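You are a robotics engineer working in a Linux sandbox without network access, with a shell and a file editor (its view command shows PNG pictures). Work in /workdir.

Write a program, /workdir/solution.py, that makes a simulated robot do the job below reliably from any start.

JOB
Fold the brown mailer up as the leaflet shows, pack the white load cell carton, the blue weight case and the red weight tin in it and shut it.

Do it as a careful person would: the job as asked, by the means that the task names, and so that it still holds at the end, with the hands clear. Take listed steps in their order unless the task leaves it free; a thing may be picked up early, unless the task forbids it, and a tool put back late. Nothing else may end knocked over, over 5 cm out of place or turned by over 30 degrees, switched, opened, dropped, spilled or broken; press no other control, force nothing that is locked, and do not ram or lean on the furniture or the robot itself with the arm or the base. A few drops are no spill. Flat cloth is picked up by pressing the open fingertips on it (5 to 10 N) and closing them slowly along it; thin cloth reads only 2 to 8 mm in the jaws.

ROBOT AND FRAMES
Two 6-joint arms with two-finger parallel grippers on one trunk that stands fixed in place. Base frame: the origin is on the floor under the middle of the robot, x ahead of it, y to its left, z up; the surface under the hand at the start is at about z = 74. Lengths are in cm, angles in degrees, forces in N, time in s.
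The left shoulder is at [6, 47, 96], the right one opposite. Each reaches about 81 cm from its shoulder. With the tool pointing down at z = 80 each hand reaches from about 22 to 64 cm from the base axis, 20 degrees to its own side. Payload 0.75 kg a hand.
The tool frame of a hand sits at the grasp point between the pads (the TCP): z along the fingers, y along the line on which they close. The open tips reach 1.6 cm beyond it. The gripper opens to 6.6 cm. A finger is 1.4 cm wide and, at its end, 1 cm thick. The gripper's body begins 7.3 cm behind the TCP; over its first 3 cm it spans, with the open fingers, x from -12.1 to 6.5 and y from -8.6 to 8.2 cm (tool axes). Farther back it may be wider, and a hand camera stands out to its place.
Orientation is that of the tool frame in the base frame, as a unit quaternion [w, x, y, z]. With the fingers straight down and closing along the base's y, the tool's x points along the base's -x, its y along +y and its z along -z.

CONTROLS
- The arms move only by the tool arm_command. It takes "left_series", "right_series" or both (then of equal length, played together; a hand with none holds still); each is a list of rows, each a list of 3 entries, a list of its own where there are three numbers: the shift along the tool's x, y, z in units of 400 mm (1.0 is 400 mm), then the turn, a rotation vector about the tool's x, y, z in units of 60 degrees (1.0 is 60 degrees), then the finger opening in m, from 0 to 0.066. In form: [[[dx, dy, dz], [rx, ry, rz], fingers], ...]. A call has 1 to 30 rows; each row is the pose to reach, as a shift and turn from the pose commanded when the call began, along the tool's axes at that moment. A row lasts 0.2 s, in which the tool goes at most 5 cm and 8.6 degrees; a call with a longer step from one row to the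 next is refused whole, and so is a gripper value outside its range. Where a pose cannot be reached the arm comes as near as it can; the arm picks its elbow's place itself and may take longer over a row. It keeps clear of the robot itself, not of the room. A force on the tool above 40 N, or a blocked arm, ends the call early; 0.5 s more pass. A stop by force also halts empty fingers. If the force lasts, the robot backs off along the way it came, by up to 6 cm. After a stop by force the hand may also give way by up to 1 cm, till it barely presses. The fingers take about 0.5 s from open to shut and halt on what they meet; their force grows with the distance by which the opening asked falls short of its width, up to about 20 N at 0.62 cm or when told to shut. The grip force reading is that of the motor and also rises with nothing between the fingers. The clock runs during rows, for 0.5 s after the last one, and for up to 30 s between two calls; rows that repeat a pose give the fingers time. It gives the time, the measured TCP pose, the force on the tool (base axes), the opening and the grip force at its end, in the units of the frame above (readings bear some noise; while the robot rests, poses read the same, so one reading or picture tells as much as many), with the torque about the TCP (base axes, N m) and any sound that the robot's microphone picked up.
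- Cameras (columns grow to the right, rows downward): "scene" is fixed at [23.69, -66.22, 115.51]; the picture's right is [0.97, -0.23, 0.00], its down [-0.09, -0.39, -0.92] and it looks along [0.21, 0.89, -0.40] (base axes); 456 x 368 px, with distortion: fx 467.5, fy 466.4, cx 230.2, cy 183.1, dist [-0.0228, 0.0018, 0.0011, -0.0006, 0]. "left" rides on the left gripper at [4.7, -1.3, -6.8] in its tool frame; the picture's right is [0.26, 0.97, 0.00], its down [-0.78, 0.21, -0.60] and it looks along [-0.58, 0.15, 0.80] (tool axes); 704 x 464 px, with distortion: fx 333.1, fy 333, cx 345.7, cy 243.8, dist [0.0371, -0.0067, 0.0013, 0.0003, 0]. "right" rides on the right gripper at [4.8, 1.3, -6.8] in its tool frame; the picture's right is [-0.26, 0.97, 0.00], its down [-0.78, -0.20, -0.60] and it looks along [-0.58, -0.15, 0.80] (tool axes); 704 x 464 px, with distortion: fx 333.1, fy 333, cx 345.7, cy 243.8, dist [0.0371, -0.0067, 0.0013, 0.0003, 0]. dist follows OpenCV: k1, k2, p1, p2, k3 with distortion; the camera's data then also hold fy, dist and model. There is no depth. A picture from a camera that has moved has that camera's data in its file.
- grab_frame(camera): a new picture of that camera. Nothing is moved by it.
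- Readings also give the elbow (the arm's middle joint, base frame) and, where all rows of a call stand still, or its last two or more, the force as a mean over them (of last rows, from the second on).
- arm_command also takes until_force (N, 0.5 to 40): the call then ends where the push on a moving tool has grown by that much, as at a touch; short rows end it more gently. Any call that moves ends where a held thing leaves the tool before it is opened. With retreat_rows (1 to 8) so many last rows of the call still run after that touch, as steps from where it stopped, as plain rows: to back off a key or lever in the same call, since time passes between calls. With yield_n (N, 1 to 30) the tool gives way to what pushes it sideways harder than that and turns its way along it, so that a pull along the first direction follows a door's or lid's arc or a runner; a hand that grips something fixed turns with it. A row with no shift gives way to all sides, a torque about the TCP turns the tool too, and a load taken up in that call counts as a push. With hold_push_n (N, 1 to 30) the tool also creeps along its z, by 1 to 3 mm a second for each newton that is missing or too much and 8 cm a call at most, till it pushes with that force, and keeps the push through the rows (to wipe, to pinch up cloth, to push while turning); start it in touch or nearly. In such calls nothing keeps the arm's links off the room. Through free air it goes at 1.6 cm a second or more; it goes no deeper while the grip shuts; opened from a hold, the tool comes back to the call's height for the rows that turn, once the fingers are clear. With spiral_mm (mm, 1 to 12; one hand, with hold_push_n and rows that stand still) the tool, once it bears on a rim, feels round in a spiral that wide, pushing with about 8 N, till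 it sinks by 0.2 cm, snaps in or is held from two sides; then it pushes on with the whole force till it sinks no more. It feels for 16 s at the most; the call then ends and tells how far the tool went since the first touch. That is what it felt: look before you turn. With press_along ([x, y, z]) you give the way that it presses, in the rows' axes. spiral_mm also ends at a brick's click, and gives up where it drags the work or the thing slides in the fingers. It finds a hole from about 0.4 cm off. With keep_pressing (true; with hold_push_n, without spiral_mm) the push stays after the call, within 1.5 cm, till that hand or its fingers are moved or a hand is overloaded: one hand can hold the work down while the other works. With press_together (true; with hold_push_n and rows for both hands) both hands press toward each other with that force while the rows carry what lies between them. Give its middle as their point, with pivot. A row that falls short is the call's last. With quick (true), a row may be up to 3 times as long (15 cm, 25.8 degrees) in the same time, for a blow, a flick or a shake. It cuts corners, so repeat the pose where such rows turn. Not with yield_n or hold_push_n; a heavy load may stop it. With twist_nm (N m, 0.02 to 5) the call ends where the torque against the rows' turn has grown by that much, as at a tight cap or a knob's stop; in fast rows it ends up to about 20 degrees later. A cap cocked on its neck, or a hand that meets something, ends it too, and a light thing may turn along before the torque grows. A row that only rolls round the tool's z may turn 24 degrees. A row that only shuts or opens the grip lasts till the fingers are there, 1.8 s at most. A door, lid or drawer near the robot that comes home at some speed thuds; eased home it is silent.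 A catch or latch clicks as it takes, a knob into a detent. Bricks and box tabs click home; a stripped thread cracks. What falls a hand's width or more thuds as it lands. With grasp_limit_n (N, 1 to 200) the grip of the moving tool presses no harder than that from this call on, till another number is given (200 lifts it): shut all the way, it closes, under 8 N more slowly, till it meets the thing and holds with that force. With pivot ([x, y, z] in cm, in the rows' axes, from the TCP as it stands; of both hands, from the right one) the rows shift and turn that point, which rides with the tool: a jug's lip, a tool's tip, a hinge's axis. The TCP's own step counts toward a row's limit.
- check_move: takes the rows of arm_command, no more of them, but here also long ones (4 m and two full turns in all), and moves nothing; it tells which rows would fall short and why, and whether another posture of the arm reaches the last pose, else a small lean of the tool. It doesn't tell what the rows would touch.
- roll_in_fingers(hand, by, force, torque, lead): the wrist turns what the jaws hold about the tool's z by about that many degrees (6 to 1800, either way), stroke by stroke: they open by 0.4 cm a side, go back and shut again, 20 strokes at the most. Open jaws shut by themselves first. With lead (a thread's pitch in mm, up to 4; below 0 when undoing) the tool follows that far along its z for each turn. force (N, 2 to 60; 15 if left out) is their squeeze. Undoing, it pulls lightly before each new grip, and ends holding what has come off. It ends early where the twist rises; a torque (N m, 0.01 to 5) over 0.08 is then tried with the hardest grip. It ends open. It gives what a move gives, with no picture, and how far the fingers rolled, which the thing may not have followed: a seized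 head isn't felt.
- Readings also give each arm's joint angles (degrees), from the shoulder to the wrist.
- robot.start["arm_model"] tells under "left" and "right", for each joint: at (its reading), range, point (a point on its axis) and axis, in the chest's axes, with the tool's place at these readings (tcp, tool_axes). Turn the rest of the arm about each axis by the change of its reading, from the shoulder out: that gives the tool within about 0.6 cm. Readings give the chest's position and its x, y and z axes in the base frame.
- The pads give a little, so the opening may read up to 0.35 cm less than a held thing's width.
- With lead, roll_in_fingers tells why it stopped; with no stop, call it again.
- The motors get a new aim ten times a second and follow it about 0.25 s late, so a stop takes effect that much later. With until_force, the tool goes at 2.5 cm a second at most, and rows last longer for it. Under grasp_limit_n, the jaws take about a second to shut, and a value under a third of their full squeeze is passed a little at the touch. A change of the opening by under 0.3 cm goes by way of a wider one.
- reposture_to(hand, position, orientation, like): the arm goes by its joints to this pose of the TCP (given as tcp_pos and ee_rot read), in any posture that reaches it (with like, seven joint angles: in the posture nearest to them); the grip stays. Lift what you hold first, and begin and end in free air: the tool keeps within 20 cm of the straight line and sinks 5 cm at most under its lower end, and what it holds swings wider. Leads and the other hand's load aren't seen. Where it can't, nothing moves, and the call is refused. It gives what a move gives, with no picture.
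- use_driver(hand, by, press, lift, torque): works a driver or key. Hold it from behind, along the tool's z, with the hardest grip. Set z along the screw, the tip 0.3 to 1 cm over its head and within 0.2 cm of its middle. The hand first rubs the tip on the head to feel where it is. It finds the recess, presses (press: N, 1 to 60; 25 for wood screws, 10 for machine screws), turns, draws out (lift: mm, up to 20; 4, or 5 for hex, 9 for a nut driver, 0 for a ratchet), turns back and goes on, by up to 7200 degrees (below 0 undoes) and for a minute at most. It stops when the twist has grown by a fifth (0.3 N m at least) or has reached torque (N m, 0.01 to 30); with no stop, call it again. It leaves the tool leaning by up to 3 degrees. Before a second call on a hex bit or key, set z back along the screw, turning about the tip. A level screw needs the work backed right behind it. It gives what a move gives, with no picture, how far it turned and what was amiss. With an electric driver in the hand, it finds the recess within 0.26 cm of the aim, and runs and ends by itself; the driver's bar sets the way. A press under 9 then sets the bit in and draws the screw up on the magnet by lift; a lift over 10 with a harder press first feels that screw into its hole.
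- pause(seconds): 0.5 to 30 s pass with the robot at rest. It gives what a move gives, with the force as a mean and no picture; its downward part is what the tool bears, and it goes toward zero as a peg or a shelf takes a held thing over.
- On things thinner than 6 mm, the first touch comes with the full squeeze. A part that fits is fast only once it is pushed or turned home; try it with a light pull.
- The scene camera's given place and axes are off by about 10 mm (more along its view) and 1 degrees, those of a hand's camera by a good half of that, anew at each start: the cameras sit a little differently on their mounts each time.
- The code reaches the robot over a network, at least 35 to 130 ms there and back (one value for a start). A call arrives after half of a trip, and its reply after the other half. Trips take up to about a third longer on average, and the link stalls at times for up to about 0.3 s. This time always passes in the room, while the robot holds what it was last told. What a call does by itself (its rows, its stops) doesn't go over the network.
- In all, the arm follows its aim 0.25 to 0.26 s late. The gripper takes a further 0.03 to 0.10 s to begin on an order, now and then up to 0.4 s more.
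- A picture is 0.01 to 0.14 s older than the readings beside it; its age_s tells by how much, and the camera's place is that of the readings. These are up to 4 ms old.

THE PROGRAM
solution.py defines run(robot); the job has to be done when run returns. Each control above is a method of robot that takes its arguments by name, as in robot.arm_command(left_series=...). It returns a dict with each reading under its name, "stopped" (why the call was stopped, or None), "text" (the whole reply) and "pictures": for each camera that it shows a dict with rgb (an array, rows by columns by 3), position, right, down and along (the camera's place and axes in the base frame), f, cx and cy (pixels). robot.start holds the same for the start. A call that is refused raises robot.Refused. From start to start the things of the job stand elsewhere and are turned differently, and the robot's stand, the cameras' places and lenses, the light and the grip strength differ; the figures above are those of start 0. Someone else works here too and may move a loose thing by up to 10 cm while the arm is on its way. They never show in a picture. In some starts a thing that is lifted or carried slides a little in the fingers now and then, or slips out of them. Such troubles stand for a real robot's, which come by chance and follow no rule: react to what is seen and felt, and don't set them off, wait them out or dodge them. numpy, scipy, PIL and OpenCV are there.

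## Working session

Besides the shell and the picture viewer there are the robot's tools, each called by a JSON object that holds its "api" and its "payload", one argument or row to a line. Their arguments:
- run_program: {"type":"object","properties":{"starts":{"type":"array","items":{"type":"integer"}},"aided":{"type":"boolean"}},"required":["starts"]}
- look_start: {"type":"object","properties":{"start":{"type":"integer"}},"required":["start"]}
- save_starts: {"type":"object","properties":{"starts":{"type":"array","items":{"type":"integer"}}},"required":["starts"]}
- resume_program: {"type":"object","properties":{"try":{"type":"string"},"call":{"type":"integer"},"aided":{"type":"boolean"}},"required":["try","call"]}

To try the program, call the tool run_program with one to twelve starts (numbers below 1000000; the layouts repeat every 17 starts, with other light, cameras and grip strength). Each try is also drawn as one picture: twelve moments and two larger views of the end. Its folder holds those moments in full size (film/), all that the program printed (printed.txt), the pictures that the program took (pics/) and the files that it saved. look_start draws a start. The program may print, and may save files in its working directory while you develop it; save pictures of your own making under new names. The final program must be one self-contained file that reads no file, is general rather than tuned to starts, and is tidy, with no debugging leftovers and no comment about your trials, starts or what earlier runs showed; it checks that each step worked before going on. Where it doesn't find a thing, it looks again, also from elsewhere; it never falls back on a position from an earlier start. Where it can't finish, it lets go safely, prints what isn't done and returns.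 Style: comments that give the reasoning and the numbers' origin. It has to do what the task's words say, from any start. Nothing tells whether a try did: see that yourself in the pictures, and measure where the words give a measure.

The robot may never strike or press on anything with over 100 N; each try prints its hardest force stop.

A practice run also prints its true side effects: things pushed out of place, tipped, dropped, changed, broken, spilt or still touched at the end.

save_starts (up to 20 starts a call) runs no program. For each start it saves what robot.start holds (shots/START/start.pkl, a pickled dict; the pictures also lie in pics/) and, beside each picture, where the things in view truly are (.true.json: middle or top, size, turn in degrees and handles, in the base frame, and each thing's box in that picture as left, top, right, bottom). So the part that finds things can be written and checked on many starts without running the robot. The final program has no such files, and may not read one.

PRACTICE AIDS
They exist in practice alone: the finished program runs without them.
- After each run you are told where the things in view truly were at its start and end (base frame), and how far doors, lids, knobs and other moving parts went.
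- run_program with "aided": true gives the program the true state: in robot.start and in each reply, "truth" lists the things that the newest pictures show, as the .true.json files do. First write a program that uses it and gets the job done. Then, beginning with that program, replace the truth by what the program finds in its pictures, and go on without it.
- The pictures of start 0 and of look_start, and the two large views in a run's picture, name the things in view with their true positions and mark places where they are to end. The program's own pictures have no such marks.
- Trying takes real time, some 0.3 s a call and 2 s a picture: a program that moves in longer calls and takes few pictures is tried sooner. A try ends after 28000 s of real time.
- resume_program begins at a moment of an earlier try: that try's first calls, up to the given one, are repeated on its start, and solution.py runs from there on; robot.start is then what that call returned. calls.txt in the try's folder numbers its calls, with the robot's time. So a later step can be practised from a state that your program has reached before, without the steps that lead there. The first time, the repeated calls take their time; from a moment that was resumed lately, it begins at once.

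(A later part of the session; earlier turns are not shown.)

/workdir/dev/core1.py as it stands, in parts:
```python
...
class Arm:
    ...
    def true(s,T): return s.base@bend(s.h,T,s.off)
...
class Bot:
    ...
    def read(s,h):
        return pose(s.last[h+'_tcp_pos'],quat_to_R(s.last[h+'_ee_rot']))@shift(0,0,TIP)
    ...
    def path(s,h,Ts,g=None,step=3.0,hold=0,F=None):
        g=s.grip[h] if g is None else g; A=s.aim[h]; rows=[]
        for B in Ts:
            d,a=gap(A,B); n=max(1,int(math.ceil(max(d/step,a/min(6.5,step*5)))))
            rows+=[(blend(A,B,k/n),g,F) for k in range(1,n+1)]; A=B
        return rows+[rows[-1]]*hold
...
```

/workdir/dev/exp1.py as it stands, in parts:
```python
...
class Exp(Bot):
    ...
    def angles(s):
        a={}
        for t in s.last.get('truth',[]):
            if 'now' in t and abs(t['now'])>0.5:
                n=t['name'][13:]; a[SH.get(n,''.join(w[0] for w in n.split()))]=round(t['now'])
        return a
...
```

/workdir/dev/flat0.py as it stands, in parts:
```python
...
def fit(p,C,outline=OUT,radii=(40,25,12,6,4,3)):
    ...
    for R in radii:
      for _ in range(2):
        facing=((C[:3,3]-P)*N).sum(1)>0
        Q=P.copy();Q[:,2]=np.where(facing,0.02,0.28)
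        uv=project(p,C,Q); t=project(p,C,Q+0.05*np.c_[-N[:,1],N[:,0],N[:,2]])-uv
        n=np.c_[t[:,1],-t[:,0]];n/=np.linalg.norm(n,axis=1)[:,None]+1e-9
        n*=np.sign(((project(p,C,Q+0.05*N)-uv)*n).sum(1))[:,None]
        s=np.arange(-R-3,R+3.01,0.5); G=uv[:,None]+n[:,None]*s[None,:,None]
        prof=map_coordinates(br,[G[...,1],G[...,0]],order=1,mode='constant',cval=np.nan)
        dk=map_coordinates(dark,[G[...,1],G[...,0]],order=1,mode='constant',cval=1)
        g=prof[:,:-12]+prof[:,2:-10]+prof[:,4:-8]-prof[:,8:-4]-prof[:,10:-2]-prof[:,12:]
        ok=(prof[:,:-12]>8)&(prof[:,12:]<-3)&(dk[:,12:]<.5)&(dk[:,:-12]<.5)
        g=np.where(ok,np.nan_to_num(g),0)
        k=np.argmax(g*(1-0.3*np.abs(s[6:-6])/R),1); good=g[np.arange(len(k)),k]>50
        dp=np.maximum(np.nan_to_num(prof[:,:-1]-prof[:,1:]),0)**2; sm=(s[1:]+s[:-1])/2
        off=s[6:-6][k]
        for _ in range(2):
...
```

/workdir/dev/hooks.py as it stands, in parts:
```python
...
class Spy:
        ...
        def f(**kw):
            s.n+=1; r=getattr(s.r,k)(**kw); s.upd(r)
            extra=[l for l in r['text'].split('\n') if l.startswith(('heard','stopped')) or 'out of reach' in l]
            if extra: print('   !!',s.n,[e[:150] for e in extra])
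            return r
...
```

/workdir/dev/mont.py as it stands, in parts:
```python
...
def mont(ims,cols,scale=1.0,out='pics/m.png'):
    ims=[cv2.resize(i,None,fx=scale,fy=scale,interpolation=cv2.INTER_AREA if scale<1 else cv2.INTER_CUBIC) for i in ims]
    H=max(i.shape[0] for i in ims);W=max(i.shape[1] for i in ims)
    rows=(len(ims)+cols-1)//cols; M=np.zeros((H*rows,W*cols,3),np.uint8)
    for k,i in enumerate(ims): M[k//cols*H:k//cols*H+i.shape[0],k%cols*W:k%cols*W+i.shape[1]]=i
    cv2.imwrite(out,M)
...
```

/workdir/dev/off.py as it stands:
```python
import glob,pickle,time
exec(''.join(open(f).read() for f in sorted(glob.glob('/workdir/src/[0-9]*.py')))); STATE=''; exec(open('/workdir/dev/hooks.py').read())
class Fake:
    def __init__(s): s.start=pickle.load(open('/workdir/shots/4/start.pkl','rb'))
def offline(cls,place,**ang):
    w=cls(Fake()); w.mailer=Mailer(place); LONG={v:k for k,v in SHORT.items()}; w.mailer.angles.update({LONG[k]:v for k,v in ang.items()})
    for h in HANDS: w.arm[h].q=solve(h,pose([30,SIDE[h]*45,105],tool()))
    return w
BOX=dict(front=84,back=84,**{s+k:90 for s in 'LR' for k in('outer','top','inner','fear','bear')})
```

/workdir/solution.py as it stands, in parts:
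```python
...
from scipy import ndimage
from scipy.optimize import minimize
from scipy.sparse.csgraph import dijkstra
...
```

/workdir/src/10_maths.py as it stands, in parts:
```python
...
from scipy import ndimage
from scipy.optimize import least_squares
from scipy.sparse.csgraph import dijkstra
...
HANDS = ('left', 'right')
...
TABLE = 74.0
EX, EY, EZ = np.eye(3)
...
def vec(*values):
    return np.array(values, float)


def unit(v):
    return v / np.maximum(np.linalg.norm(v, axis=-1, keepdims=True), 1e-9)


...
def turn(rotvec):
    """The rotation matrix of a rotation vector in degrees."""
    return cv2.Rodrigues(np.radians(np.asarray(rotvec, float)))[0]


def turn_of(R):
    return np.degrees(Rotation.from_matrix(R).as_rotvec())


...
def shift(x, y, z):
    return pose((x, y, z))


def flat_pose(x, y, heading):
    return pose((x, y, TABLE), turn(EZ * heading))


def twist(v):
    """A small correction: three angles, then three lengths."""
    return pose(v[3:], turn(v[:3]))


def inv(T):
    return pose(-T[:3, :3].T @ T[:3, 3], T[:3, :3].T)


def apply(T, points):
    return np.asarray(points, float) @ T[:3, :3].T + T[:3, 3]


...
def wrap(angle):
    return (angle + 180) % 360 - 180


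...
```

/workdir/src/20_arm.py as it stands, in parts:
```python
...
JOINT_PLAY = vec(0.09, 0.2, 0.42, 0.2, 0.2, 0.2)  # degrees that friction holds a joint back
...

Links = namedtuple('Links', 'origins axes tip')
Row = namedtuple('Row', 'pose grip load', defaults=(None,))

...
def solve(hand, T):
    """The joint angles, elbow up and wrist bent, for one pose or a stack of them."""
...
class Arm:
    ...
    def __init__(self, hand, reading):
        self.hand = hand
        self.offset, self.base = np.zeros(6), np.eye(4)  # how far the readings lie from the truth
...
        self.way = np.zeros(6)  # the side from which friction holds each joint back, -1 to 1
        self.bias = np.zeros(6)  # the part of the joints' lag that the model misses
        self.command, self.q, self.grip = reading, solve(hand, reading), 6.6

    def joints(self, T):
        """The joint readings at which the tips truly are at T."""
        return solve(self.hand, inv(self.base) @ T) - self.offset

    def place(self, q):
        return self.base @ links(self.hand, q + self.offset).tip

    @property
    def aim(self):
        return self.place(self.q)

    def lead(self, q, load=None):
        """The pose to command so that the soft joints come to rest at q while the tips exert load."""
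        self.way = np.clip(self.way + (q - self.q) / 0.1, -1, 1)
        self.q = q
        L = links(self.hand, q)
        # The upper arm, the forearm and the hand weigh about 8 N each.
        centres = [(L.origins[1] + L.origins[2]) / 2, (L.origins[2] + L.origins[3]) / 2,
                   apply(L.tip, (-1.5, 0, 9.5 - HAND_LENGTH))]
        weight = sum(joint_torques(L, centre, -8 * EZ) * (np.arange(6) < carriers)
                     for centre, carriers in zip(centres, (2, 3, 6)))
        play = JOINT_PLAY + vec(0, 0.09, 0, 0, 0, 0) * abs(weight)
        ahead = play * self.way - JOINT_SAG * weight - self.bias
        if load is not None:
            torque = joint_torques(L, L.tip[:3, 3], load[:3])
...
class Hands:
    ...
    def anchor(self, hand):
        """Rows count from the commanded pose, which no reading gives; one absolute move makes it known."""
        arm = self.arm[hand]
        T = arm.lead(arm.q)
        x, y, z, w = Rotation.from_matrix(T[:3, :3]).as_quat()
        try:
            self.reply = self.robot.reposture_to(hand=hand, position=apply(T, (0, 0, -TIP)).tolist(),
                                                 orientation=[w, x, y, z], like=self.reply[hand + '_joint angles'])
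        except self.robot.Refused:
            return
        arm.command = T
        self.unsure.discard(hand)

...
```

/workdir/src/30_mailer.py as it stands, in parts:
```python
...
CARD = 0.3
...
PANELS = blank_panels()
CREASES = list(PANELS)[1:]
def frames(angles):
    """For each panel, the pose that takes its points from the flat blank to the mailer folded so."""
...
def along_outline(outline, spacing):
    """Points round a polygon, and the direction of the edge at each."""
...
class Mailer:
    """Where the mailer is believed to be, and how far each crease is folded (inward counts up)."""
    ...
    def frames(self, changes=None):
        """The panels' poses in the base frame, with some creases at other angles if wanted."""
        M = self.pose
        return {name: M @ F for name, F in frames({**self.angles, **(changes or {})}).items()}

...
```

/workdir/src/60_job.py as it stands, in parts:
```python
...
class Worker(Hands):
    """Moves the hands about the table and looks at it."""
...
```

```bash
cd /workdir; cat > src/50_vision.py <<'EOF'


# ---------------------------------------------------------------------------------------------- pictures

# Where the cameras are said to ride on the hands, in the tips' frame; the true mounts are calibrated.
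MOUNT = {'left': pose((4.74, -1.27, -8.36), turn((-31.14, -23.97, 72.4))),
         'right': pose((4.74, 1.27, -8.36), turn((-25.67, -33.35, 100.79)))}


def ramp(value, low, high):
    return np.clip((value - low) / (high - low), 0, 1)


def sample(image, uv):
    """The image's values at sub-pixel places, and 0 outside it."""
    return ndimage.map_coordinates(image, [uv[..., 1], uv[..., 0]], order=1, mode='constant')


class Eye:
    """A pinhole camera at a pose in the base frame."""

    def __init__(self, lens, size, camera):
        self.lens, self.size, self.camera = lens, size, camera

    def project(self, points):
        local = (points - self.camera[:3, 3]) @ self.camera[:3, :3]
        return local[..., :2] / np.maximum(local[..., 2:], 1) * self.lens.diagonal()[:2] + self.lens[:2, 2]

    def slope(self, points, normals):
        """How fast each point's image moves along its normal as the point moves (pixels per cm)."""
        uv = self.project(points)
        return np.stack([((self.project(points + d / 100) - uv) * normals).sum(-1) * 100 for d in np.eye(3)], -1)

    def paint(self, polygons, scale=1):
        """The silhouette of convex polygons, scale times smaller than the picture."""
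        mask = np.zeros((self.size[1] // scale, self.size[0] // scale), np.uint8)
        for polygon in polygons:
            uv = (self.project(polygon) + 0.5) / scale - 0.5
            cv2.fillConvexPoly(mask, (uv * 16).astype(np.int32), 1, shift=4)
        return mask

    def ground(self, uv, z=TABLE):
        """Where the pixels' rays meet the level z; rays above the horizon end far away."""
        rays = np.c_[(uv - self.lens[:2, 2]) / self.lens.diagonal()[:2], np.ones(len(uv))] @ self.camera[:3, :3].T
        return self.camera[:3, 3] + rays * (z - self.camera[2, 3]) / np.minimum(rays[:, 2:], -0.01)


class View(Eye):
    """A hand camera's picture, freed of distortion and sorted into colours.

    Ratios of the colour channels keep their value in shade, so the classes are cut in their logarithms:
    red to blue is 0.4 to 0.9 on the card and under 0.2 on the green mat, the grey robot and white things.
    """

    def __init__(self, picture, arm):
        lens = np.array([[picture['f'], 0, picture['cx']], [0, picture['fy'], picture['cy']], [0, 0, 1]])
        rgb = cv2.undistort(picture['rgb'], lens, np.asarray(picture['dist'], float))
        axes = Rotation.from_matrix(np.c_[picture['right'], picture['down'], picture['along']]).as_matrix()
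        self.hand, self.grip = arm.hand, arm.grip
        self.q = solve(arm.hand, pose(picture['position'], axes) @ inv(MOUNT[arm.hand]))
        super().__init__(lens, rgb.shape[1::-1], arm.place(self.q) @ arm.mount)
        smooth = cv2.GaussianBlur(rgb.astype(np.float32), (0, 0), 0.8) + 4
        r, g, b = np.moveaxis(np.log(smooth), -1, 0)
        self.light, warm, green = smooth[..., 1], r - b, g - (r + b) / 2
        # The mat fills much of every picture, so it serves to take out the camera's colour cast.
        greenish = (green > 0.09) & (abs(warm) < 0.2) & (self.light > 50)
        mat_warm, mat_green, mat_light = ([np.median(v[greenish]) for v in (warm, green, self.light)]
                                          if greenish.mean() > 0.02 else (0, 0.17, 110))
        warm, red = warm - mat_warm, r - g - mat_warm / 2
        self.card = ramp(warm, 0.14, 0.42) * (red > 0.17 * warm - 0.1 * (warm < 0.42)) * (red < 0.72 * warm)
        self.card *= self.light > 12
        self.mat = ((green > 0.55 * mat_green) & (abs(warm) < 0.2) & (red < -0.05)).astype(np.float32)
        self.red = ramp(red, 0.3, 0.6) * (red > 0.72 * warm)
        self.blue = ramp(-warm, 0.35, 0.7) * (b - g > 0.15)
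        grey = (1 - self.mat) * (abs(warm) < 0.22) * (abs(green) < 0.2)
        self.white = (grey * ramp(self.light / mat_light, 0.6, 0.8)).astype(np.float32)
        self.dark = np.maximum(grey - self.white, self.light <= 12).astype(np.float32)  # the robot, mostly
        # Evidence for the mailer's silhouette; the robot may hide anything, so it counts neither way.
        self.evidence = self.card - self.mat - self.white / 2

    def level(self, image, low, high, step, z=TABLE):
        """The image as a map of the level z, indexed by x and y from low to high."""
        x, y = np.meshgrid(*[np.arange(a, b, step) for a, b in zip(low, high)], indexing='ij')
        points = np.stack([x, y, np.full(x.shape, z)], -1)
        ahead = unit(points - self.camera[:3, 3]) @ self.camera[:3, 2] > 0.3
        return (sample(image, self.project(points)) * ahead).astype(np.float32)

    def crossings(self, inside, uv, normals, radius, hiding):
        """How far along each normal the inside class ends, and whether it ends there in plain sight."""
        offsets = np.arange(-radius - 3, radius + 4.0)
        places = uv[:, None] + normals[:, None] * offsets[:, None]
        profile, hidden = sample(inside, places), 1 - sample(1 - hiding, places)
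        n = len(offsets) - 7
        before, after = profile[:, 3:3 + n], profile[:, 4:4 + n]
        ends = ((before >= 0.5) & (after < 0.5) & (profile[:, :n] + profile[:, 1:n + 1] > 1.1)
                & (profile[:, 6:6 + n] + profile[:, 7:] < 0.7) & (hidden[:, 6:6 + n] + hidden[:, 7:] < 0.8))
        found = offsets[3:3 + n] + (before - 0.5) / np.maximum(before - after, 1e-6)
        nearest = np.where(ends, abs(found), np.inf).argmin(1)
        rows = np.arange(len(uv))
        return np.where(ends.any(1), found[rows, nearest], 0), ends.any(1)


def settle(jacobian, offsets, prior, pull, scale):
    """One Gauss-Newton step on edge offsets with outliers weighted down: the step, information and weights.

    Neighbouring edge points share their errors, so each counts as if it were good to 1.5 pixels only.
    """
    weights = np.ones(len(offsets))
    for width in (4, 2, 1, 1):
        information = jacobian.T @ (jacobian * weights[:, None]) / max(1.5, scale) ** 2
        step = np.linalg.solve(information + prior, jacobian.T @ (weights * offsets) / max(1.5, scale) ** 2 + pull)
        weights = 1 / (1 + ((offsets - jacobian @ step) / (scale * width)) ** 2) ** 2
    return step, information, weights


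def camera_jacobian(camera, points, slopes):
    """How the edge offsets change with a twist of the camera."""
    return -np.c_[np.radians(np.cross(points - camera[:3, 3], slopes)) @ camera[:3, :3], slopes @ camera[:3, :3]]


def outward(eye, points, directions, inner):
    """The images of edge points, and the edge's normals there that lead away from the inner points."""
    uv = eye.project(points)
    normals = unit(eye.project(points + directions / 20) - uv)[:, ::-1] * vec(1, -1)
    return uv, normals * np.sign(((uv - eye.project(inner)) * normals).sum(1))[:, None]


# ---------------------------------------------------------------------------------------------- the mailer in pictures

def rim_table():
    rims = [along_outline(panel.outline, 0.5) for panel in PANELS.values()]
    owner = np.concatenate([np.full(len(points), k) for k, (points, _) in enumerate(rims)])
    points, directions = (np.pad(np.vstack(part), ((0, 0), (0, 1))) for part in zip(*rims))
    centres = np.array([(*panel.outline.mean(0), CARD / 2) for panel in PANELS.values()])
    return owner, points, directions, centres[owner]


def carried_by(name):
    return [] if name == 'base' else carried_by(PANELS[name].parent) + [name]


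RIM_PANEL, RIM_POINTS, RIM_DIRECTIONS, RIM_CENTRES = rim_table()
CARRIES = np.array([[crease in carried_by(name) for crease in CREASES] for name in PANELS])
FACES = {name: [np.c_[panel.outline, np.full(len(panel.outline), z)] for z in (0, CARD)]
         for name, panel in PANELS.items()}


def faces(panel_poses):
    return [apply(F, face) for name, F in panel_poses.items() for face in FACES[name]]


def silhouette(eye, mailer):
    """Points on the mailer's outline in the picture: pixels, normals, and how they move along these with
    the mailer's state (place and creases) and with a twist of the camera."""
    panel_poses = mailer.frames()
    F = np.array(list(panel_poses.values()))[RIM_PANEL]
    low, directions, inner = (np.einsum('nij,nj->ni', F[:, :3, :3], v) for v in (RIM_POINTS, RIM_DIRECTIONS, RIM_CENTRES))
    low, inner, across = low + F[:, :3, 3], inner + F[:, :3, 3], F[:, :3, 2] * CARD
    uv, normals = outward(eye, low + across / 2, directions, inner)
    # Of the card's two faces, the one that sticks out farther makes the outline.
    upper = ((eye.project(low + across) - uv) * normals).sum(1) > 0
    points = low + across * upper[:, None]
    uv = eye.project(points)
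    mask = eye.paint(faces(panel_poses))
    keep = ((sample(mask, uv + 2.5 * normals) == 0) & (sample(mask, uv + 6 * normals) == 0)
            & (uv > 4).all(1) & (uv < vec(*eye.size) - 5).all(1))
    points, uv, normals = points[keep], uv[keep], normals[keep]
    slopes = eye.slope(points, normals)
    screws = [(mailer.pose[:3, 3], EZ)] + [(apply(panel_poses[name], PANELS[name].hinge),
                                            panel_poses[name][:3, :3] @ PANELS[name].axis) for name in CREASES]
    turns = np.radians(np.stack([np.cross(points - hinge, slopes) @ axis for hinge, axis in screws], 1))
    turns[:, 1:] *= CARRIES[RIM_PANEL[keep]]
    return uv, normals, np.c_[slopes[:, :2], turns], camera_jacobian(eye.camera, points, slopes)


def fit_outline(mailer, views, expected, spread, sway, radii):
    """Move the mailer and, within sway, the cameras until its outline lies on the card's edges.

    Returns the information that the edges gave, and the share of the outline in plain sight that they fit.
    """
    size = len(spread)
    prior = np.diag(np.r_[spread, np.tile(sway, len(views))] ** -2.0)
    cameras, twists = [view.camera for view in views], np.zeros((len(views), 6))
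    for radius in radii:
        rows, offsets, in_sight = [], [], 0
        for k, view in enumerate(views):
            uv, normals, by_state, by_camera = silhouette(view, mailer)
            found, good = view.crossings(view.card, uv, normals, radius, view.dark)
            rows.append(np.c_[by_state, np.pad(by_camera, ((0, 0), (6 * k, 6 * (len(views) - 1 - k))))][good])
            offsets.append(found[good])
            in_sight += (good | (sample(view.dark, uv + 4 * normals) + sample(view.dark, uv - 4 * normals) < 0.5)).sum()
        pull = prior @ np.r_[expected - mailer.state, -twists.ravel()]
        step, information, weights = settle(np.vstack(rows), np.concatenate(offsets), prior, pull, max(1.2, radius / 3))
        mailer.state, twists = mailer.state + step[:size], twists + step[size:].reshape(-1, 6)
        for view, camera, correction in zip(views, cameras, twists):
            view.camera = camera @ twist(correction)
    return information, (weights > 0.25).sum() / max(in_sight, 60)


def find_blank(view):
    """The place of the flat blank by a search of the whole table, and how much of it shows there."""
    step, low, reach = 0.5, vec(-5, -50), 60
    evidence = view.level(view.evidence, low, (95, 80), step)
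    best = (0, None)
    for heading in range(-180, 180, 4):
        template = np.zeros((2 * reach + 1,) * 2, np.float32)
        for panel in PANELS.values():
            corners = panel.outline @ turn(EZ * heading)[:2, :2].T / step + reach
            cv2.fillConvexPoly(template, (corners[:, ::-1] * 16).astype(np.int32), 1, shift=4)
        # The leaflet and the table's rim are brown too, so card that goes on past the outline counts against it.
        margin = cv2.dilate(template, np.ones((9, 9))) - template
        score = cv2.matchTemplate(evidence, template - margin / 2, cv2.TM_CCORR) / (template.sum() + margin.sum() / 2)
        cell = np.unravel_index(score.argmax(), score.shape)
        best = max(best, (score[cell], (*(low + (vec(*cell) + reach) * step), heading)), key=lambda pair: pair[0])
    return best[1], best[0]


# ---------------------------------------------------------------------------------------------- calibration

def finger_edges(grip):
    """Points and directions on the two long edges and the end of each open finger, and a point inside it."""
    runs = [((-0.146, -0.028, 0), (-0.345, 0.092, -1), np.linspace(0.25, 2.8, 12)),
            ((0.818, 0.091, 0), (0.209, 0.408, -1), np.linspace(0.2, 2.0, 12)),
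            ((0.336, -0.005, -0.026), (1, 0.022, 0.041), np.linspace(-0.35, 0.35, 6))]
    edges = np.array([(vec(*start) + vec(*way) * s + EY * grip / 2, way, (0.336, grip / 2 + 0.3, -1.2))
                      for start, way, lengths in runs for s in lengths])
    return np.moveaxis(np.vstack([edges, edges * vec(1, -1, 1)]), 1, 0)


def fit_mount(views):
    """The camera's twist on its mount, from the dark fingers' outline in its pictures, and its information."""
    prior = np.diag(vec(0.4, 0.4, 0.6, 0.4, 0.4, 0.7) ** -2)
    correction = np.zeros(6)
    for radius in (45, 30, 15, 8, 4, 3):
        rows, offsets = [], []
        for view in views:
            eye = Eye(view.lens, view.size, MOUNT[view.hand] @ twist(correction))
            points, directions, inner = finger_edges(view.grip)
            uv, normals = outward(eye, points, directions, inner)
            offset, good = view.finger_crossings(uv, normals, radius)
            rows.append(camera_jacobian(eye.camera, points, eye.slope(points, normals))[good])
            offsets.append(offset[good])
        step, information, _ = settle(np.vstack(rows), np.concatenate(offsets), prior, -prior @ correction,
                                      max(0.8, radius / 4))
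        correction += step
    return correction, information * 4 / len(views) + prior


Sighting = namedtuple('Sighting', 'hand q camera root rest')  # camera in the blank's frame; rest numbers its places


def calibrate(arms, mounts, sightings, places):
    """Fit each arm's joint offsets, base and camera mount, and the blank's places, to the sightings."""
    middle = shift(35, 0, TABLE)

    def unpack(x):
        for k, arm in enumerate(arms.values()):
            offset, base, mount = x[18 * k:18 * k + 18].reshape(3, 6)
            arm.offset, arm.base, arm.mount = offset, middle @ twist(base) @ inv(middle), MOUNT[arm.hand] @ twist(mount)
        return x[36:].reshape(-1, 3)

    def misfits(x):
        blank = [flat_pose(*place) for place in unpack(x)]
        errors = [inv(blank[s.rest] @ s.camera) @ arms[s.hand].place(s.q) @ arms[s.hand].mount for s in sightings]
        twists = np.c_[turn_of(np.array(errors)[:, :3, :3]), np.array(errors)[:, :3, 3]]
        return np.einsum('nij,nj->ni', np.array([s.root for s in sightings]), twists)

    def residuals(x):
        # The joints read up to 3 degrees off, and a shoulder stands some 0.5 degrees and 0.5 cm off.
        priors = [np.r_[x[18 * k:18 * k + 12] / np.repeat([2.0, 0.5], 6), roots[hand] @ (x[18 * k + 12:18 * k + 18] - mean)]
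                  for k, (hand, (mean, _)) in enumerate(mounts.items())]
        return np.r_[misfits(x).ravel(), np.concatenate(priors), (x[36:] - np.ravel(places)) / 20]

    roots = {hand: np.linalg.cholesky(information).T for hand, (_, information) in mounts.items()}
    start = np.concatenate([np.r_[arm.offset, np.zeros(6), mounts[hand][0]] for hand, arm in arms.items()] + list(places))
    x = least_squares(residuals, start, loss='soft_l1', f_scale=2, x_scale='jac', max_nfev=25).x
    return np.linalg.norm(misfits(x), axis=1), list(unpack(x))
EOF
python - <<'EOF'
import re
p='/workdir/src/50_vision.py'; s=open(p).read()
s=s.replace('''        return np.where(ends.any(1), found[rows, nearest], 0), ends.any(1)
''','''        return np.where(ends.any(1), found[rows, nearest], 0), ends.any(1)

    def finger_crossings(self, uv, normals, radius):
        """Likewise for the steepest rise from a dark finger to a lighter background."""
        offsets = np.arange(-radius - 3, radius + 3.1, 0.5)
        profile = sample(self.light, uv[:, None] + normals[:, None] * offsets[:, None])
        inner, outer = profile[:, :-12], profile[:, 12:]
        rise = np.log((profile[:, 8:-4] + 1) / (profile[:, 4:-8] + 1)) * ((inner < 70) & (outer > inner + 30))
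        found = offsets[6:-6][(rise * (1 - 0.2 * abs(offsets[6:-6]) / radius)).argmax(1)]
        steepness, middles = np.maximum(np.diff(profile), 0) ** 2 + 1e-9, offsets[1:] - 0.25
        for _ in range(2):
            found = np.average(np.broadcast_to(middles, steepness.shape), 1,
                               steepness * (abs(middles - found[:, None]) < 2.6))
        return found, rise.max(1) > 0.22
''')
open(p,'w').write(s)
p='/workdir/src/10_maths.py'; s=open(p).read()
s=s.replace('from scipy.optimize import minimize','from scipy.optimize import least_squares'); open(p,'w').write(s)
p='/workdir/src/20_arm.py'; s=open(p).read()
s=s.replace('''  # how far the readings lie from the truth
''','''  # how far the readings lie from the truth
        self.mount = MOUNT[hand]
''')
s=s.replace('''
Links = namedtuple''','''# Where the cameras are said to ride on the hands, in the tips' frame; the true mounts are calibrated.
MOUNT = {'left': pose((4.74, -1.27, -8.36), turn((-31.14, -23.97, 72.4))),
         'right': pose((4.74, 1.27, -8.36), turn((-25.67, -33.35, 100.79)))}

Links = namedtuple''',1)
open(p,'w').write(s)
p='/workdir/src/50_vision.py'; s=open(p).read()
s=re.sub(r"# Where the cameras are said.*?\)\)\)\}\n\n\n","",s,flags=re.S); open(p,'w').write(s)
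p='/workdir/src/30_mailer.py'; s=open(p).read()
s=s.replace('''    @property
    def pose(self):''','''    @property
    def state(self):
        return np.r_[self.place, list(self.angles.values())]

    @state.setter
    def state(self, values):
        self.place, self.angles = values[:3], dict(zip(CREASES, values[3:]))

    @property
    def pose(self):''')
open(p,'w').write(s)
EOF
cat > dev/tv.py <<'EOF'
exec(open('/workdir/dev/off.py').read()); import sys; sys.path.insert(0,'/workdir/dev'); from mont import mont
def overlay(view,mailer,base=None):
    im=np.dstack([view.mat*60+view.white*200+view.blue*255,view.mat*120+view.white*200+view.card*110,view.card*200+view.white*200+view.red*255]).clip(0,255).astype(np.uint8) if base is None else base.copy()
    uv,n,_,_=silhouette(view,mailer); f,g=view.crossings(view.card,uv,n,4,view.dark)
    for u,ff,gg in zip(uv,f,g): cv2.circle(im,tuple(np.round(u).astype(int)),1,(0,255,255) if gg and abs(ff)<1.2 else (255,0,255) if gg else (255,255,0),-1)
    return im
EOF
cat > /tmp/t.py <<'EOF'
exec(open('/workdir/dev/tv.py').read())
ims=[]
for s in(3,10,14,6):
    L=pickle.load(open(f'runs/045_start{s}/log.pkl','rb')); w=Worker(Fake()); t=[t for t in L[0][3] if t['name']=='brown mailer'][0]; true=vec(*t['centre'][:2],wrap(t['yaw']+90))
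    t0=time.time(); V=[View(p,w.arm[c]) for c,p,r,_ in L[1:]]; t1=time.time()
    mounts={h:fit_mount([v for v in V if v.hand==h][:3]) for h in HANDS}
    for h in HANDS: w.arm[h].mount=MOUNT[h]@twist(mounts[h][0]); print(h,mounts[h][0],np.sqrt(np.diag(np.linalg.inv(mounts[h][1]))),fit_mount([v for v in V if v.hand==h][3:6])[0])
    S=[];out=[]; t2=time.time()
    for k,v in enumerate(V):
        v.camera=w.arm[v.hand].place(v.q)@w.arm[v.hand].mount; place,sc=find_blank(v)
        if place is None: continue
        m=Mailer(place); info,share=fit_outline(m,[v],m.state,np.full(17,1e-3),vec(4,4,4,2,2,2),(30,20,12,8,5,3,3))
        out.append(f'{sc:.2f}/{share:.2f}/{abs(wrap(place[2]-true[2])):.0f}')
        if k in(2,12,16): ims.append(overlay(v,m))
        if share>.6 and sc>.25:
            cov=np.linalg.inv(info[17:,17:]+np.eye(6)*.05)+np.diag(vec(.1,.1,.1,.05,.05,.05)**2)
            S.append(Sighting(v.hand,v.q,inv(m.pose)@v.camera,np.linalg.cholesky(np.linalg.inv(cov)).T,0)); last=m.place
    t3=time.time(); mis,pl=calibrate(w.arm,mounts,S,[last]); print(s,' '.join(out)); print('  mis',mis.round(1),pl[0]-true,'t',np.diff([t0,t1,t2,t3,time.time()]))
    for h in HANDS: print('  ',w.arm[h].offset)
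mont(ims,3,.65)
EOF
python /tmp/t.py
```

```text
left [ 0.15  0.   -0.18  0.37 -0.49 -0.66] [0.27 0.29 0.08 0.05 0.04 0.01] [ 0.18  0.01 -0.17  0.37 -0.48 -0.66]
right [-0.07 -0.12 -0.25 -0.09 -0.51 -0.13] [0.26 0.29 0.08 0.05 0.04 0.01] [-0.07 -0.12 -0.29 -0.09 -0.51 -0.13]Traceback (most recent call last):
  File "/tmp/t.py", line 12, in <module>
    m=Mailer(place); info,share=fit_outline(m,[v],m.state,np.full(17,1e-3),vec(4,4,4,2,2,2),(30,20,12,8,5,3,3))
                                ~~~~~~~~~~~^^^^^^^^^^^^^^^^^^^^^^^^^^^^^^^^^^^^^^^^^^^^^^^^^^^^^^^^^^^^^^^^^^^^
  File "<string>", line 720, in fit_outline
ValueError: matmul: Input operand 1 has a mismatch in its core dimension 0, with gufunc signature (n?,k),(k,m?)->(n?,m?) (size 25 is different from 23)
```

```bash
cd /workdir; sed -i 's/np.full(17,1e-3)/np.full(19,1e-3)/; s/info\[17:,17:\]/info[19:,19:]/' /tmp/t.py; python /tmp/t.py
```

```text
left [ 0.15  0.   -0.18  0.37 -0.49 -0.66] [0.27 0.29 0.08 0.05 0.04 0.01] [ 0.18  0.01 -0.17  0.37 -0.48 -0.66]
right [-0.07 -0.12 -0.25 -0.09 -0.51 -0.13] [0.26 0.29 0.08 0.05 0.04 0.01] [-0.07 -0.12 -0.29 -0.09 -0.51 -0.13]
3 0.76/0.90/4 0.72/0.93/4 0.77/0.90/4 0.81/0.93/4 0.77/0.95/4 0.80/0.93/4 0.75/0.92/4 0.82/0.92/4 0.81/0.92/4 0.69/0.92/4 0.88/0.94/0 0.84/0.92/0 0.90/0.96/0 0.91/0.94/0 0.79/0.96/0 0.89/0.93/0 0.88/0.98/0 0.90/0.95/0 0.88/0.93/0 0.14/0.93/0 0.06/0.65/0 0.28/0.88/0
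  mis [1.4 1.  1.5 2.2 1.2 3.1 2.1 1.3 1.8 2.3 2.4 2.2 1.2 2.  2.9 2.4 1.7 1.2 1.7 2.5] [-0.14 -0.06 -0.66] t [ 1.89  0.31 14.42  6.63]
   [-0.82  0.12 -0.02  2.61 -0.42  2.95]
   [-0.05 -0.41  0.59  0.11 -0.4   1.29]
left [-0.03 -0.04  0.09 -0.17  0.46  1.33] [0.23 0.23 0.08 0.04 0.03 0.01] [-0.04 -0.11  0.12 -0.16  0.46  1.32]
right [-0.2  -0.   -0.1   0.24  0.2   0.16] [0.29 0.27 0.1  0.05 0.04 0.01] [-0.19  0.07 -0.12  0.23  0.2   0.16]
10 0.77/0.96/3 0.65/0.89/3 0.83/0.93/3 0.83/0.89/3 0.75/0.89/3 0.73/0.79/7 0.80/0.95/3 0.76/0.96/3 0.79/0.93/3 0.75/0.88/3 0.64/0.93/7 0.87/0.93/3 0.83/0.92/3 0.78/0.96/3 0.76/0.90/3 0.86/0.88/3 0.76/0.82/3 0.74/0.91/3 0.69/0.92/3 0.46/0.96/7 0.37/0.95/3 0.65/0.95/7
  mis [1.4 1.5 0.5 1.8 1.5 1.6 3.  1.3 2.2 1.4 1.3 1.2 1.9 1.9 1.3 1.3 1.7 1.6 0.9 1.3 2.4 1.8] [-0.28  0.    0.24] t [ 1.78  0.26 12.01  9.42]
   [-0.49 -0.02  0.19  1.81  0.25 -5.59]
   [ 0.53  0.38 -0.02 -1.19 -0.07 -3.92]
left [-0.1   0.16 -0.28 -0.12  0.69  0.07] [0.33 0.34 0.18 0.06 0.06 0.03] [-0.15  0.03  0.11 -0.1   0.76 -0.  ]
right [ 0.15 -0.13  0.74 -0.08 -0.88  0.19] [0.26 0.3  0.08 0.05 0.04 0.01] [ 0.17 -0.15  0.73 -0.07 -0.88  0.19]
14 0.75/0.82/4 0.69/0.92/4 0.74/0.93/0 0.72/0.93/0 0.71/0.83/0 0.76/0.95/0 0.70/0.92/0 0.80/0.92/4 0.67/0.76/4 0.74/0.93/4 0.69/0.89/0 0.71/0.87/0 0.76/0.87/0 0.80/0.91/0 0.76/0.94/0 0.65/0.87/0 0.86/0.90/0 0.75/0.92/0 0.75/0.92/0 0.67/0.96/0 0.78/0.95/0 0.54/0.93/0
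  mis [1.7 2.3 1.7 1.8 2.2 1.9 1.8 1.9 1.7 1.2 1.2 1.6 1.3 1.6 1.6 1.  1.2 1.5 2.2 1.1 1.2 2.1] [ 0.27 -0.3   0.11] t [ 0.94  0.22 11.1   5.66]
   [ 1.01 -0.29  0.22 -3.73 -1.16  1.01]
   [ 0.31  0.36 -0.07 -1.88 -0.42  0.61]
left [-0.06  0.06 -0.55 -0.07  0.2  -0.41] [0.37 0.37 0.18 0.07 0.06 0.02] [ 0.13  0.21  0.06 -0.15  0.31 -0.34]Traceback (most recent call last):
  File "/tmp/t.py", line 7, in <module>
    for h in HANDS: w.arm[h].mount=MOUNT[h]@twist(mounts[h][0]); print(h,mounts[h][0],np.sqrt(np.diag(np.linalg.inv(mounts[h][1]))),fit_mount([v for v in V if v.hand==h][3:6])[0])
                                                                                                                                    ~~~~~~~~~^^^^^^^^^^^^^^^^^^^^^^^^^^^^^^^^^^
  File "<string>", line 771, in fit_mount
    return _nx.concatenate(arrs, 0, dtype=dtype, casting=casting)
           ~~~~~~~~~~~~~~~^^^^^^^^^^^^^^^^^^^^^^^^^^^^^^^^^^^^^^^
ValueError: need at least one array to concatenate
```

View /workdir/pics/m.png

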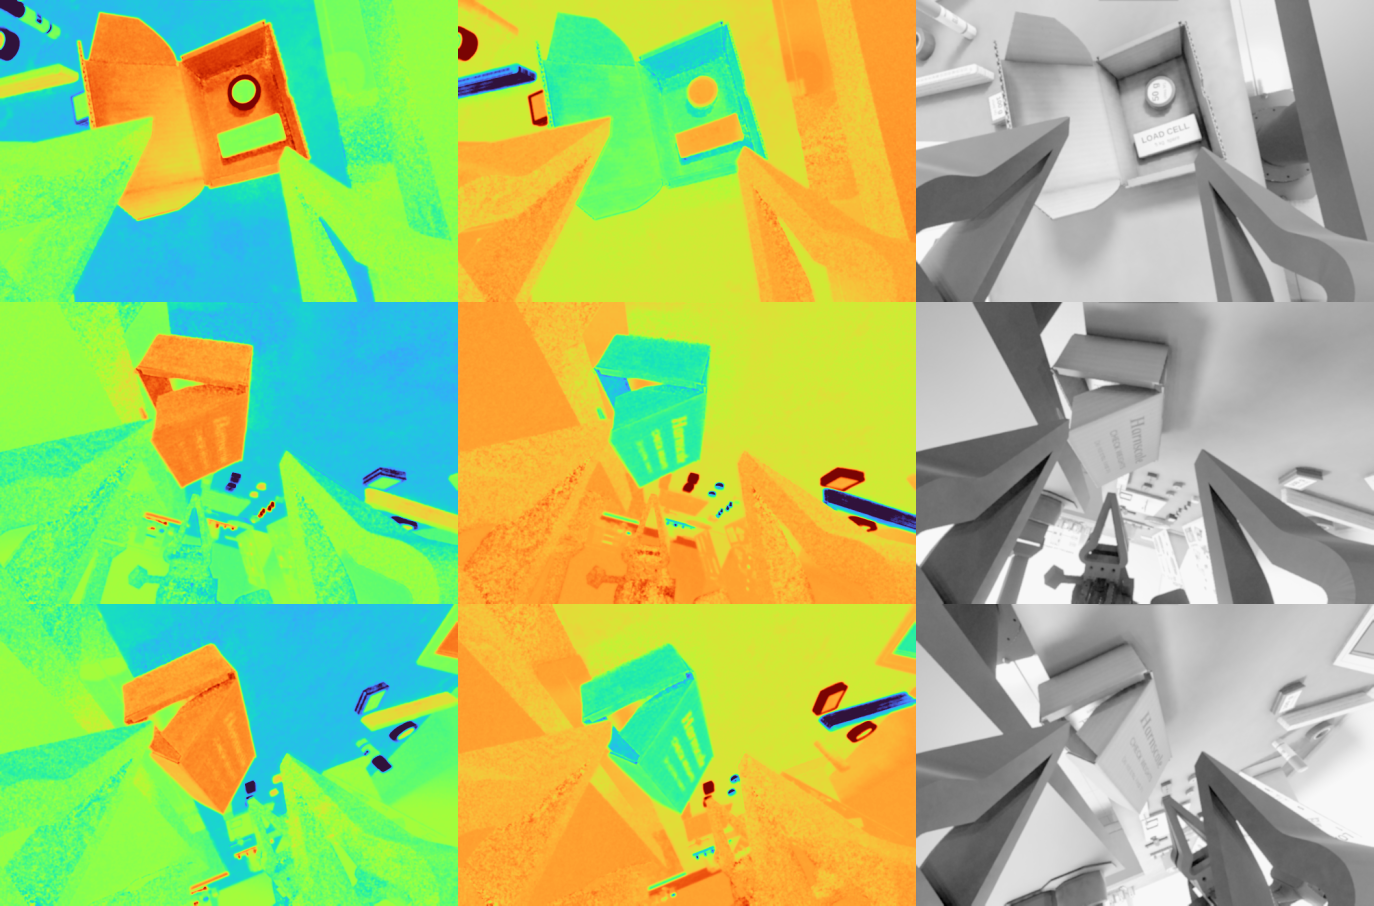

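```bash
cd /workdir; python - <<'EOF'
p='/workdir/src/50_vision.py'; s=open(p).read()
s=s.replace('''    def paint(self, polygons, scale=1):
        """The silhouette of convex polygons, scale times smaller than the picture."""
        mask = np.zeros((self.size[1] // scale, self.size[0] // scale), np.uint8)
        for polygon in polygons:
            uv = (self.project(polygon) + 0.5) / scale - 0.5
            cv2.fillConvexPoly(mask, (uv * 16).astype(np.int32), 1, shift=4)
        return mask
''','''    def paint(self, corners, splits, scale=1):
        """The silhouette of convex polygons, scale times smaller than the picture."""
        mask = np.zeros((self.size[1] // scale, self.size[0] // scale), np.uint8)
        for polygon in np.split((((self.project(corners) + 0.5) / scale - 0.5) * 16).astype(np.int32), splits):
            cv2.fillConvexPoly(mask, polygon, 1, shift=4)
        return mask

    def shadow(self, centres, radii):
        """The part of the picture that these balls hide."""
        mask = np.zeros(self.size[::-1], np.uint8)
        depths = (centres - self.camera[:3, 3]) @ self.camera[:3, 2]
        for uv, depth, radius in zip(self.project(centres), depths, radii):
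            if depth > radius + 1:
                cv2.circle(mask, uv.astype(int).tolist(), int(self.lens[0, 0] * radius / depth), 1, -1)
        return mask
''')
s=s.replace('''        self.evidence = self.card - self.mat - self.white / 2
''','''        self.evidence = self.card - self.mat - self.white / 2
        self.coarse = cv2.resize(self.evidence, (self.size[0] // 2, self.size[1] // 2), interpolation=cv2.INTER_AREA)
''')
a=s.index('FACES = {'); b=s.index('def silhouette')
s=s[:a]+'''FACES = [(k, np.c_[panel.outline, np.full(len(panel.outline), z)])
         for k, panel in enumerate(PANELS.values()) for z in (0, CARD)]
FACE_PANEL = np.concatenate([np.full(len(corners), k) for k, corners in FACES])
FACE_CORNERS = np.vstack([corners for _, corners in FACES])
FACE_SPLITS = np.cumsum([len(corners) for _, corners in FACES])[:-1]


def face_corners(panel_poses):
    F = np.array(list(panel_poses.values()))[FACE_PANEL]
    return np.einsum('nij,nj->ni', F[:, :3, :3], FACE_CORNERS) + F[:, :3, 3]


'''+s[b:]
s=s.replace("eye.paint(faces(panel_poses))","eye.paint(face_corners(panel_poses), FACE_SPLITS)")
s=s.replace('''def find_blank(view):''','''def overlap(mailer, views):
    """The evidence for card, in square cm, that the mailer's silhouette covers."""
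    corners, total = face_corners(mailer.frames()), 0
    for view in views:
        pixel = 2 * np.linalg.norm(corners.mean(0) - view.camera[:3, 3]) / view.lens[0, 0]
        total += view.coarse[view.paint(corners, FACE_SPLITS, 2) > 0].sum() * pixel ** 2
    return total


def scan(mailer, views, expected, spread):
    """Bring the mailer near the pictures: try each uncertain quantity in turn over its whole range."""
    def score(state):
        mailer.state = state
        return overlap(mailer, views) - (((state - expected) / spread) ** 2).sum() / 2

    best = mailer.state
    loose = np.flatnonzero(spread > np.r_[0.2, 0.2, 1, np.full(len(CREASES), 2.5)])
    for reach, count in ((3.5, 15), (3, 12), (1, 6), (0.4, 4)):
        for k in loose:
            tries = np.r_[0, np.linspace(-reach, reach, count)] * spread[k]
            best = max((best + np.eye(len(best))[k] * change for change in tries), key=score)
    mailer.state = best


def regain(mailer, views):
    """Search 14 cm and 45 degrees round the mailer's last place for where most of it lies on card."""
    points = apply(inv(mailer.pose), mailer.points()[::5])
    shifts = np.array(list(itertools.product(np.arange(-14, 14.1, 1.0), np.arange(-14, 14.1, 1.0), [0])))
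    best = (-np.inf, None)
    for heading in mailer.place[2] + np.arange(-45, 46, 7.5):
        tried = apply(flat_pose(*mailer.place[:2], heading), points) + shifts[:, None]
        scores = sum(sample(view.evidence, view.project(tried)).mean(1) for view in views)
        best = max(best, (scores.max(), (*(mailer.place + shifts[scores.argmax()])[:2], heading)))
    mailer.place = vec(*best[1])


def without_cameras(information, size, sway):
    """What the edges tell about the mailer once the cameras' own errors are allowed for."""
    cameras = information[size:, size:] + np.diag(np.resize(sway, len(information) - size) ** -2.0)
    return information[:size, :size] - information[:size, size:] @ np.linalg.solve(cameras, information[size:, :size])


def find_blank(view):''')
a=s.index('    def misfits(x):'); b=s.index('    def residuals(x):')
s=s[:a]+'''    def misfits(x):
        blank = np.array([flat_pose(*place) for place in unpack(x)])[list(rests)]
        told = np.where(np.equal(hands, 'left')[:, None, None], *[arm.place(q) @ arm.mount for arm in arms.values()])
        errors = np.linalg.inv(blank @ cameras) @ told
        return np.einsum('nij,nj->ni', weights, np.c_[turn_of(errors[:, :3, :3]), errors[:, :3, 3]])

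'''+s[b:]
s=s.replace('''    middle = shift(35, 0, TABLE)
''','''    middle = shift(35, 0, TABLE)
    hands, q, cameras, weights, rests = (np.array(column) for column in zip(*sightings))
''')
open(p,'w').write(s)
EOF
cat > /tmp/t.py <<'EOF'
exec(open('/workdir/dev/tv.py').read())
L=pickle.load(open(f'runs/004_start4/log.pkl','rb')); w=Worker(Fake()); V=[View(p,w.arm[c]) for c,p,r,_ in L if c!='scene' and r[c+'_gripper_width']>6.4]
mounts={h:fit_mount([v for v in V if v.hand==h][:4]) for h in HANDS}; S=[]
for h in HANDS: w.arm[h].mount=MOUNT[h]@twist(mounts[h][0])
for v in V:
    v.camera=w.arm[v.hand].place(v.q)@w.arm[v.hand].mount; place,sc=find_blank(v)
    if sc<.3: continue
    m=Mailer(place); info,share=fit_outline(m,[v],m.state,np.full(19,1e-3),vec(4,4,4,2,2,2),(30,20,12,8,5,3,3))
    if share>.6: cov=np.linalg.inv(info[19:,19:]+np.eye(6)*.05)+np.diag(vec(.1,.1,.1,.05,.05,.05)**2); S.append(Sighting(v.hand,v.q,inv(m.pose)@v.camera,np.linalg.cholesky(np.linalg.inv(cov)).T,0)); last=m.place
t0=time.time(); mis,pl=calibrate(w.arm,mounts,S,[last]); print(len(S),mis.round(1),pl,time.time()-t0)
pickle.dump({h:(a.offset,a.base,a.mount) for h,a in w.arm.items()},open('dev/cal4.pkl','wb'))
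ims=[]; SW=vec(.15,.15,.15,.08,.08,.08); rng=np.random.default_rng(0)
for f in('046_start4/views_a','046_start4/views_b','047_start4/views_c'):
    D=pickle.load(open(f'runs/{f}.pkl','rb')); true=np.r_[D[0]['place'],[D[0]['ang'][k] for k in CREASES]]
    sp=np.r_[1,1,4,[{'lid':12,'tuck':15,'left wing':15,'right wing':15,'front':2.5,'back':2.5}.get(k,.5) for k in CREASES]]; I=np.flatnonzero(sp>.9)
    for use in([0],[1],[0,1]):
      for rep in range(2):
        V=[View(D[k]['p'],w.arm[D[k]['h']]) for k in use]; m=Mailer((0,0,0)); m.state=e=true+sp*rng.normal(size=19); t0=time.time()
        scan(m,V,e,sp); info,share=fit_outline(m,V,e,sp,SW,(10,6,4,3,3)); sd=np.sqrt(np.diag(np.linalg.inv(without_cameras(info,19,SW)+np.diag(sp**-2.))))
        print(f[-1],use,f'{share:.2f} {time.time()-t0:.1f}s',(m.state-true)[I].round(1),'sd',sd[I].round(1))
    ims+=[overlay(v,m) for v in V]
print([(['x','y','h']+CREASES)[i] for i in I]); mont(ims,2,.95)
EOF
python /tmp/t.py
```

```text
54 [0.6 1.2 1.6 1.9 1.1 1.  2.2 1.7 1.7 1.6 2.1 2.6 1.5 1.1 2.2 2.2 1.5 1.8 2.4 2.3 2.1 1.4 2.  2.  1.6 1.  1.5 0.7 1.1 0.7 1.4 0.9 1.4 1.4 1.2 1.3 1.4 1.  1.2 1.3 1.5 1.
 1.5 1.1 1.  0.9 2.  0.8 1.2 0.9 0.7 1.5 1.  1.7] [array([34.78,  8.5 , 13.94])] 1.725388765335083
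a [0] 0.75 0.4s [  -0.1    0.2    0.8    1.5    0.4   -1.1   29.  -112.9   -3.2] sd [0.2 0.1 0.2 1.1 1.2 1.6 4.3 1.  4.1]
a [0] 0.82 0.5s [ 0.1  0.2  0.9  0.2  1.5 -1.9  0.1  1.5 -1. ] sd [0.1 0.1 0.2 1.  1.1 1.4 0.6 0.7 3.4]
a [1] 0.84 0.5s [-0.2  0.3  0.5  3.3 -1.3  1.1  0.7  2.   0.7] sd [0.1 0.1 0.2 0.8 0.7 1.3 0.6 0.7 3.6]
a [1] 0.89 0.5s [  0.2   0.2   0.6  -0.2   1.5  -1.5   0.7   1.2 -26.5] sd [0.1 0.1 0.2 0.5 0.8 1.3 0.6 0.6 4.2]
a [0, 1] 0.83 0.8s [-0.2  0.2  0.8  3.5 -1.5  1.   0.5  1.7 -1.5] sd [0.1 0.1 0.1 0.5 0.6 0.9 0.4 0.5 2.7]
a [0, 1] 0.86 0.8s [ 0.1  0.2  0.8 -0.1  1.4 -1.6  0.3  1.4 -2.2] sd [0.1 0.1 0.1 0.5 0.6 1.  0.4 0.5 2.7]
b [0] 0.78 0.5s [ 0.2  0.3  0.7  0.3 -1.3  1.1 -0.5 -3.   1.8] sd [0.1 0.1 0.2 0.5 1.2 1.9 1.1 3.6 1.8]
b [0] 0.72 0.5s [ 0.2  0.3  0.8  0.6 -0.2 -0.2 18.4  0.9  0.9] sd [ 0.1  0.1  0.2  0.5  1.1  1.7 15.   2.2  2. ]
b [1] 0.80 0.5s [ 0.1  0.2  0.8 -0.3  0.3 -1.   0.8 -1.8  0. ] sd [0.1 0.1 0.2 0.9 0.7 1.3 0.6 2.9 0.9]
b [1] 0.65 0.5s [ 0.1  0.2  0.7  0.6  0.2 -1.6 27.1 -4.8  0.4] sd [0.1 0.1 0.2 0.9 0.7 1.8 3.3 4.9 0.9]
b [0, 1] 0.77 0.8s [  0.1   0.3   0.7   0.6  -0.3   0.  -86.8  -0.4  -0. ] sd [0.1 0.1 0.1 0.4 0.6 1.  1.6 1.6 0.7]
b [0, 1] 0.74 0.8s [  0.1   0.3   0.9   0.5  -0.2  -0.1 -86.3   0.1   0.5] sd [0.1 0.1 0.2 0.4 0.6 1.  1.7 1.7 0.7]
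c [0] 0.90 0.5s [  0.1  -0.    0.7  -0.3   2.1  -1.7   1.6  10.3 -11.1] sd [ 0.1  0.1  0.2  0.6  0.5  0.7  1.1  3.6 12.8]
c [0] 0.90 0.5s [ 0.1  0.   0.7  0.2  1.6 -0.9  0.6 12.5  3.8] sd [ 0.1  0.1  0.2  0.6  0.4  0.7  1.3  5.  12.2]
c [1] 0.58 0.6s [  0.3   0.1   1.   -7.    1.2  54.3 -11.7 -19.4 -44. ] sd [ 0.1  0.1  0.2  0.8  0.5  1.5 15.   1.4 15. ]
c [1] 0.92 0.6s [  0.3   0.    0.7   0.4   0.9  -0.    0.    4.5 -68.9] sd [ 0.1  0.1  0.2  0.6  0.4  0.4  0.5 15.   0.7]
c [0, 1] 0.91 0.8s [  0.2   0.    0.7   0.2   1.2  -0.4   0.4   3.8 -19.9] sd [ 0.1  0.1  0.2  0.4  0.3  0.4  0.4  4.4 11.3]
c [0, 1] 0.92 0.7s [ 0.2  0.   0.7  0.5  1.1 -0.3  0.5  5.4 -8. ] sd [ 0.1  0.1  0.2  0.4  0.3  0.4  0.4  4.  10.6]
['x', 'y', 'h', 'front', 'back', 'lid', 'tuck', 'left wing', 'right wing']
```

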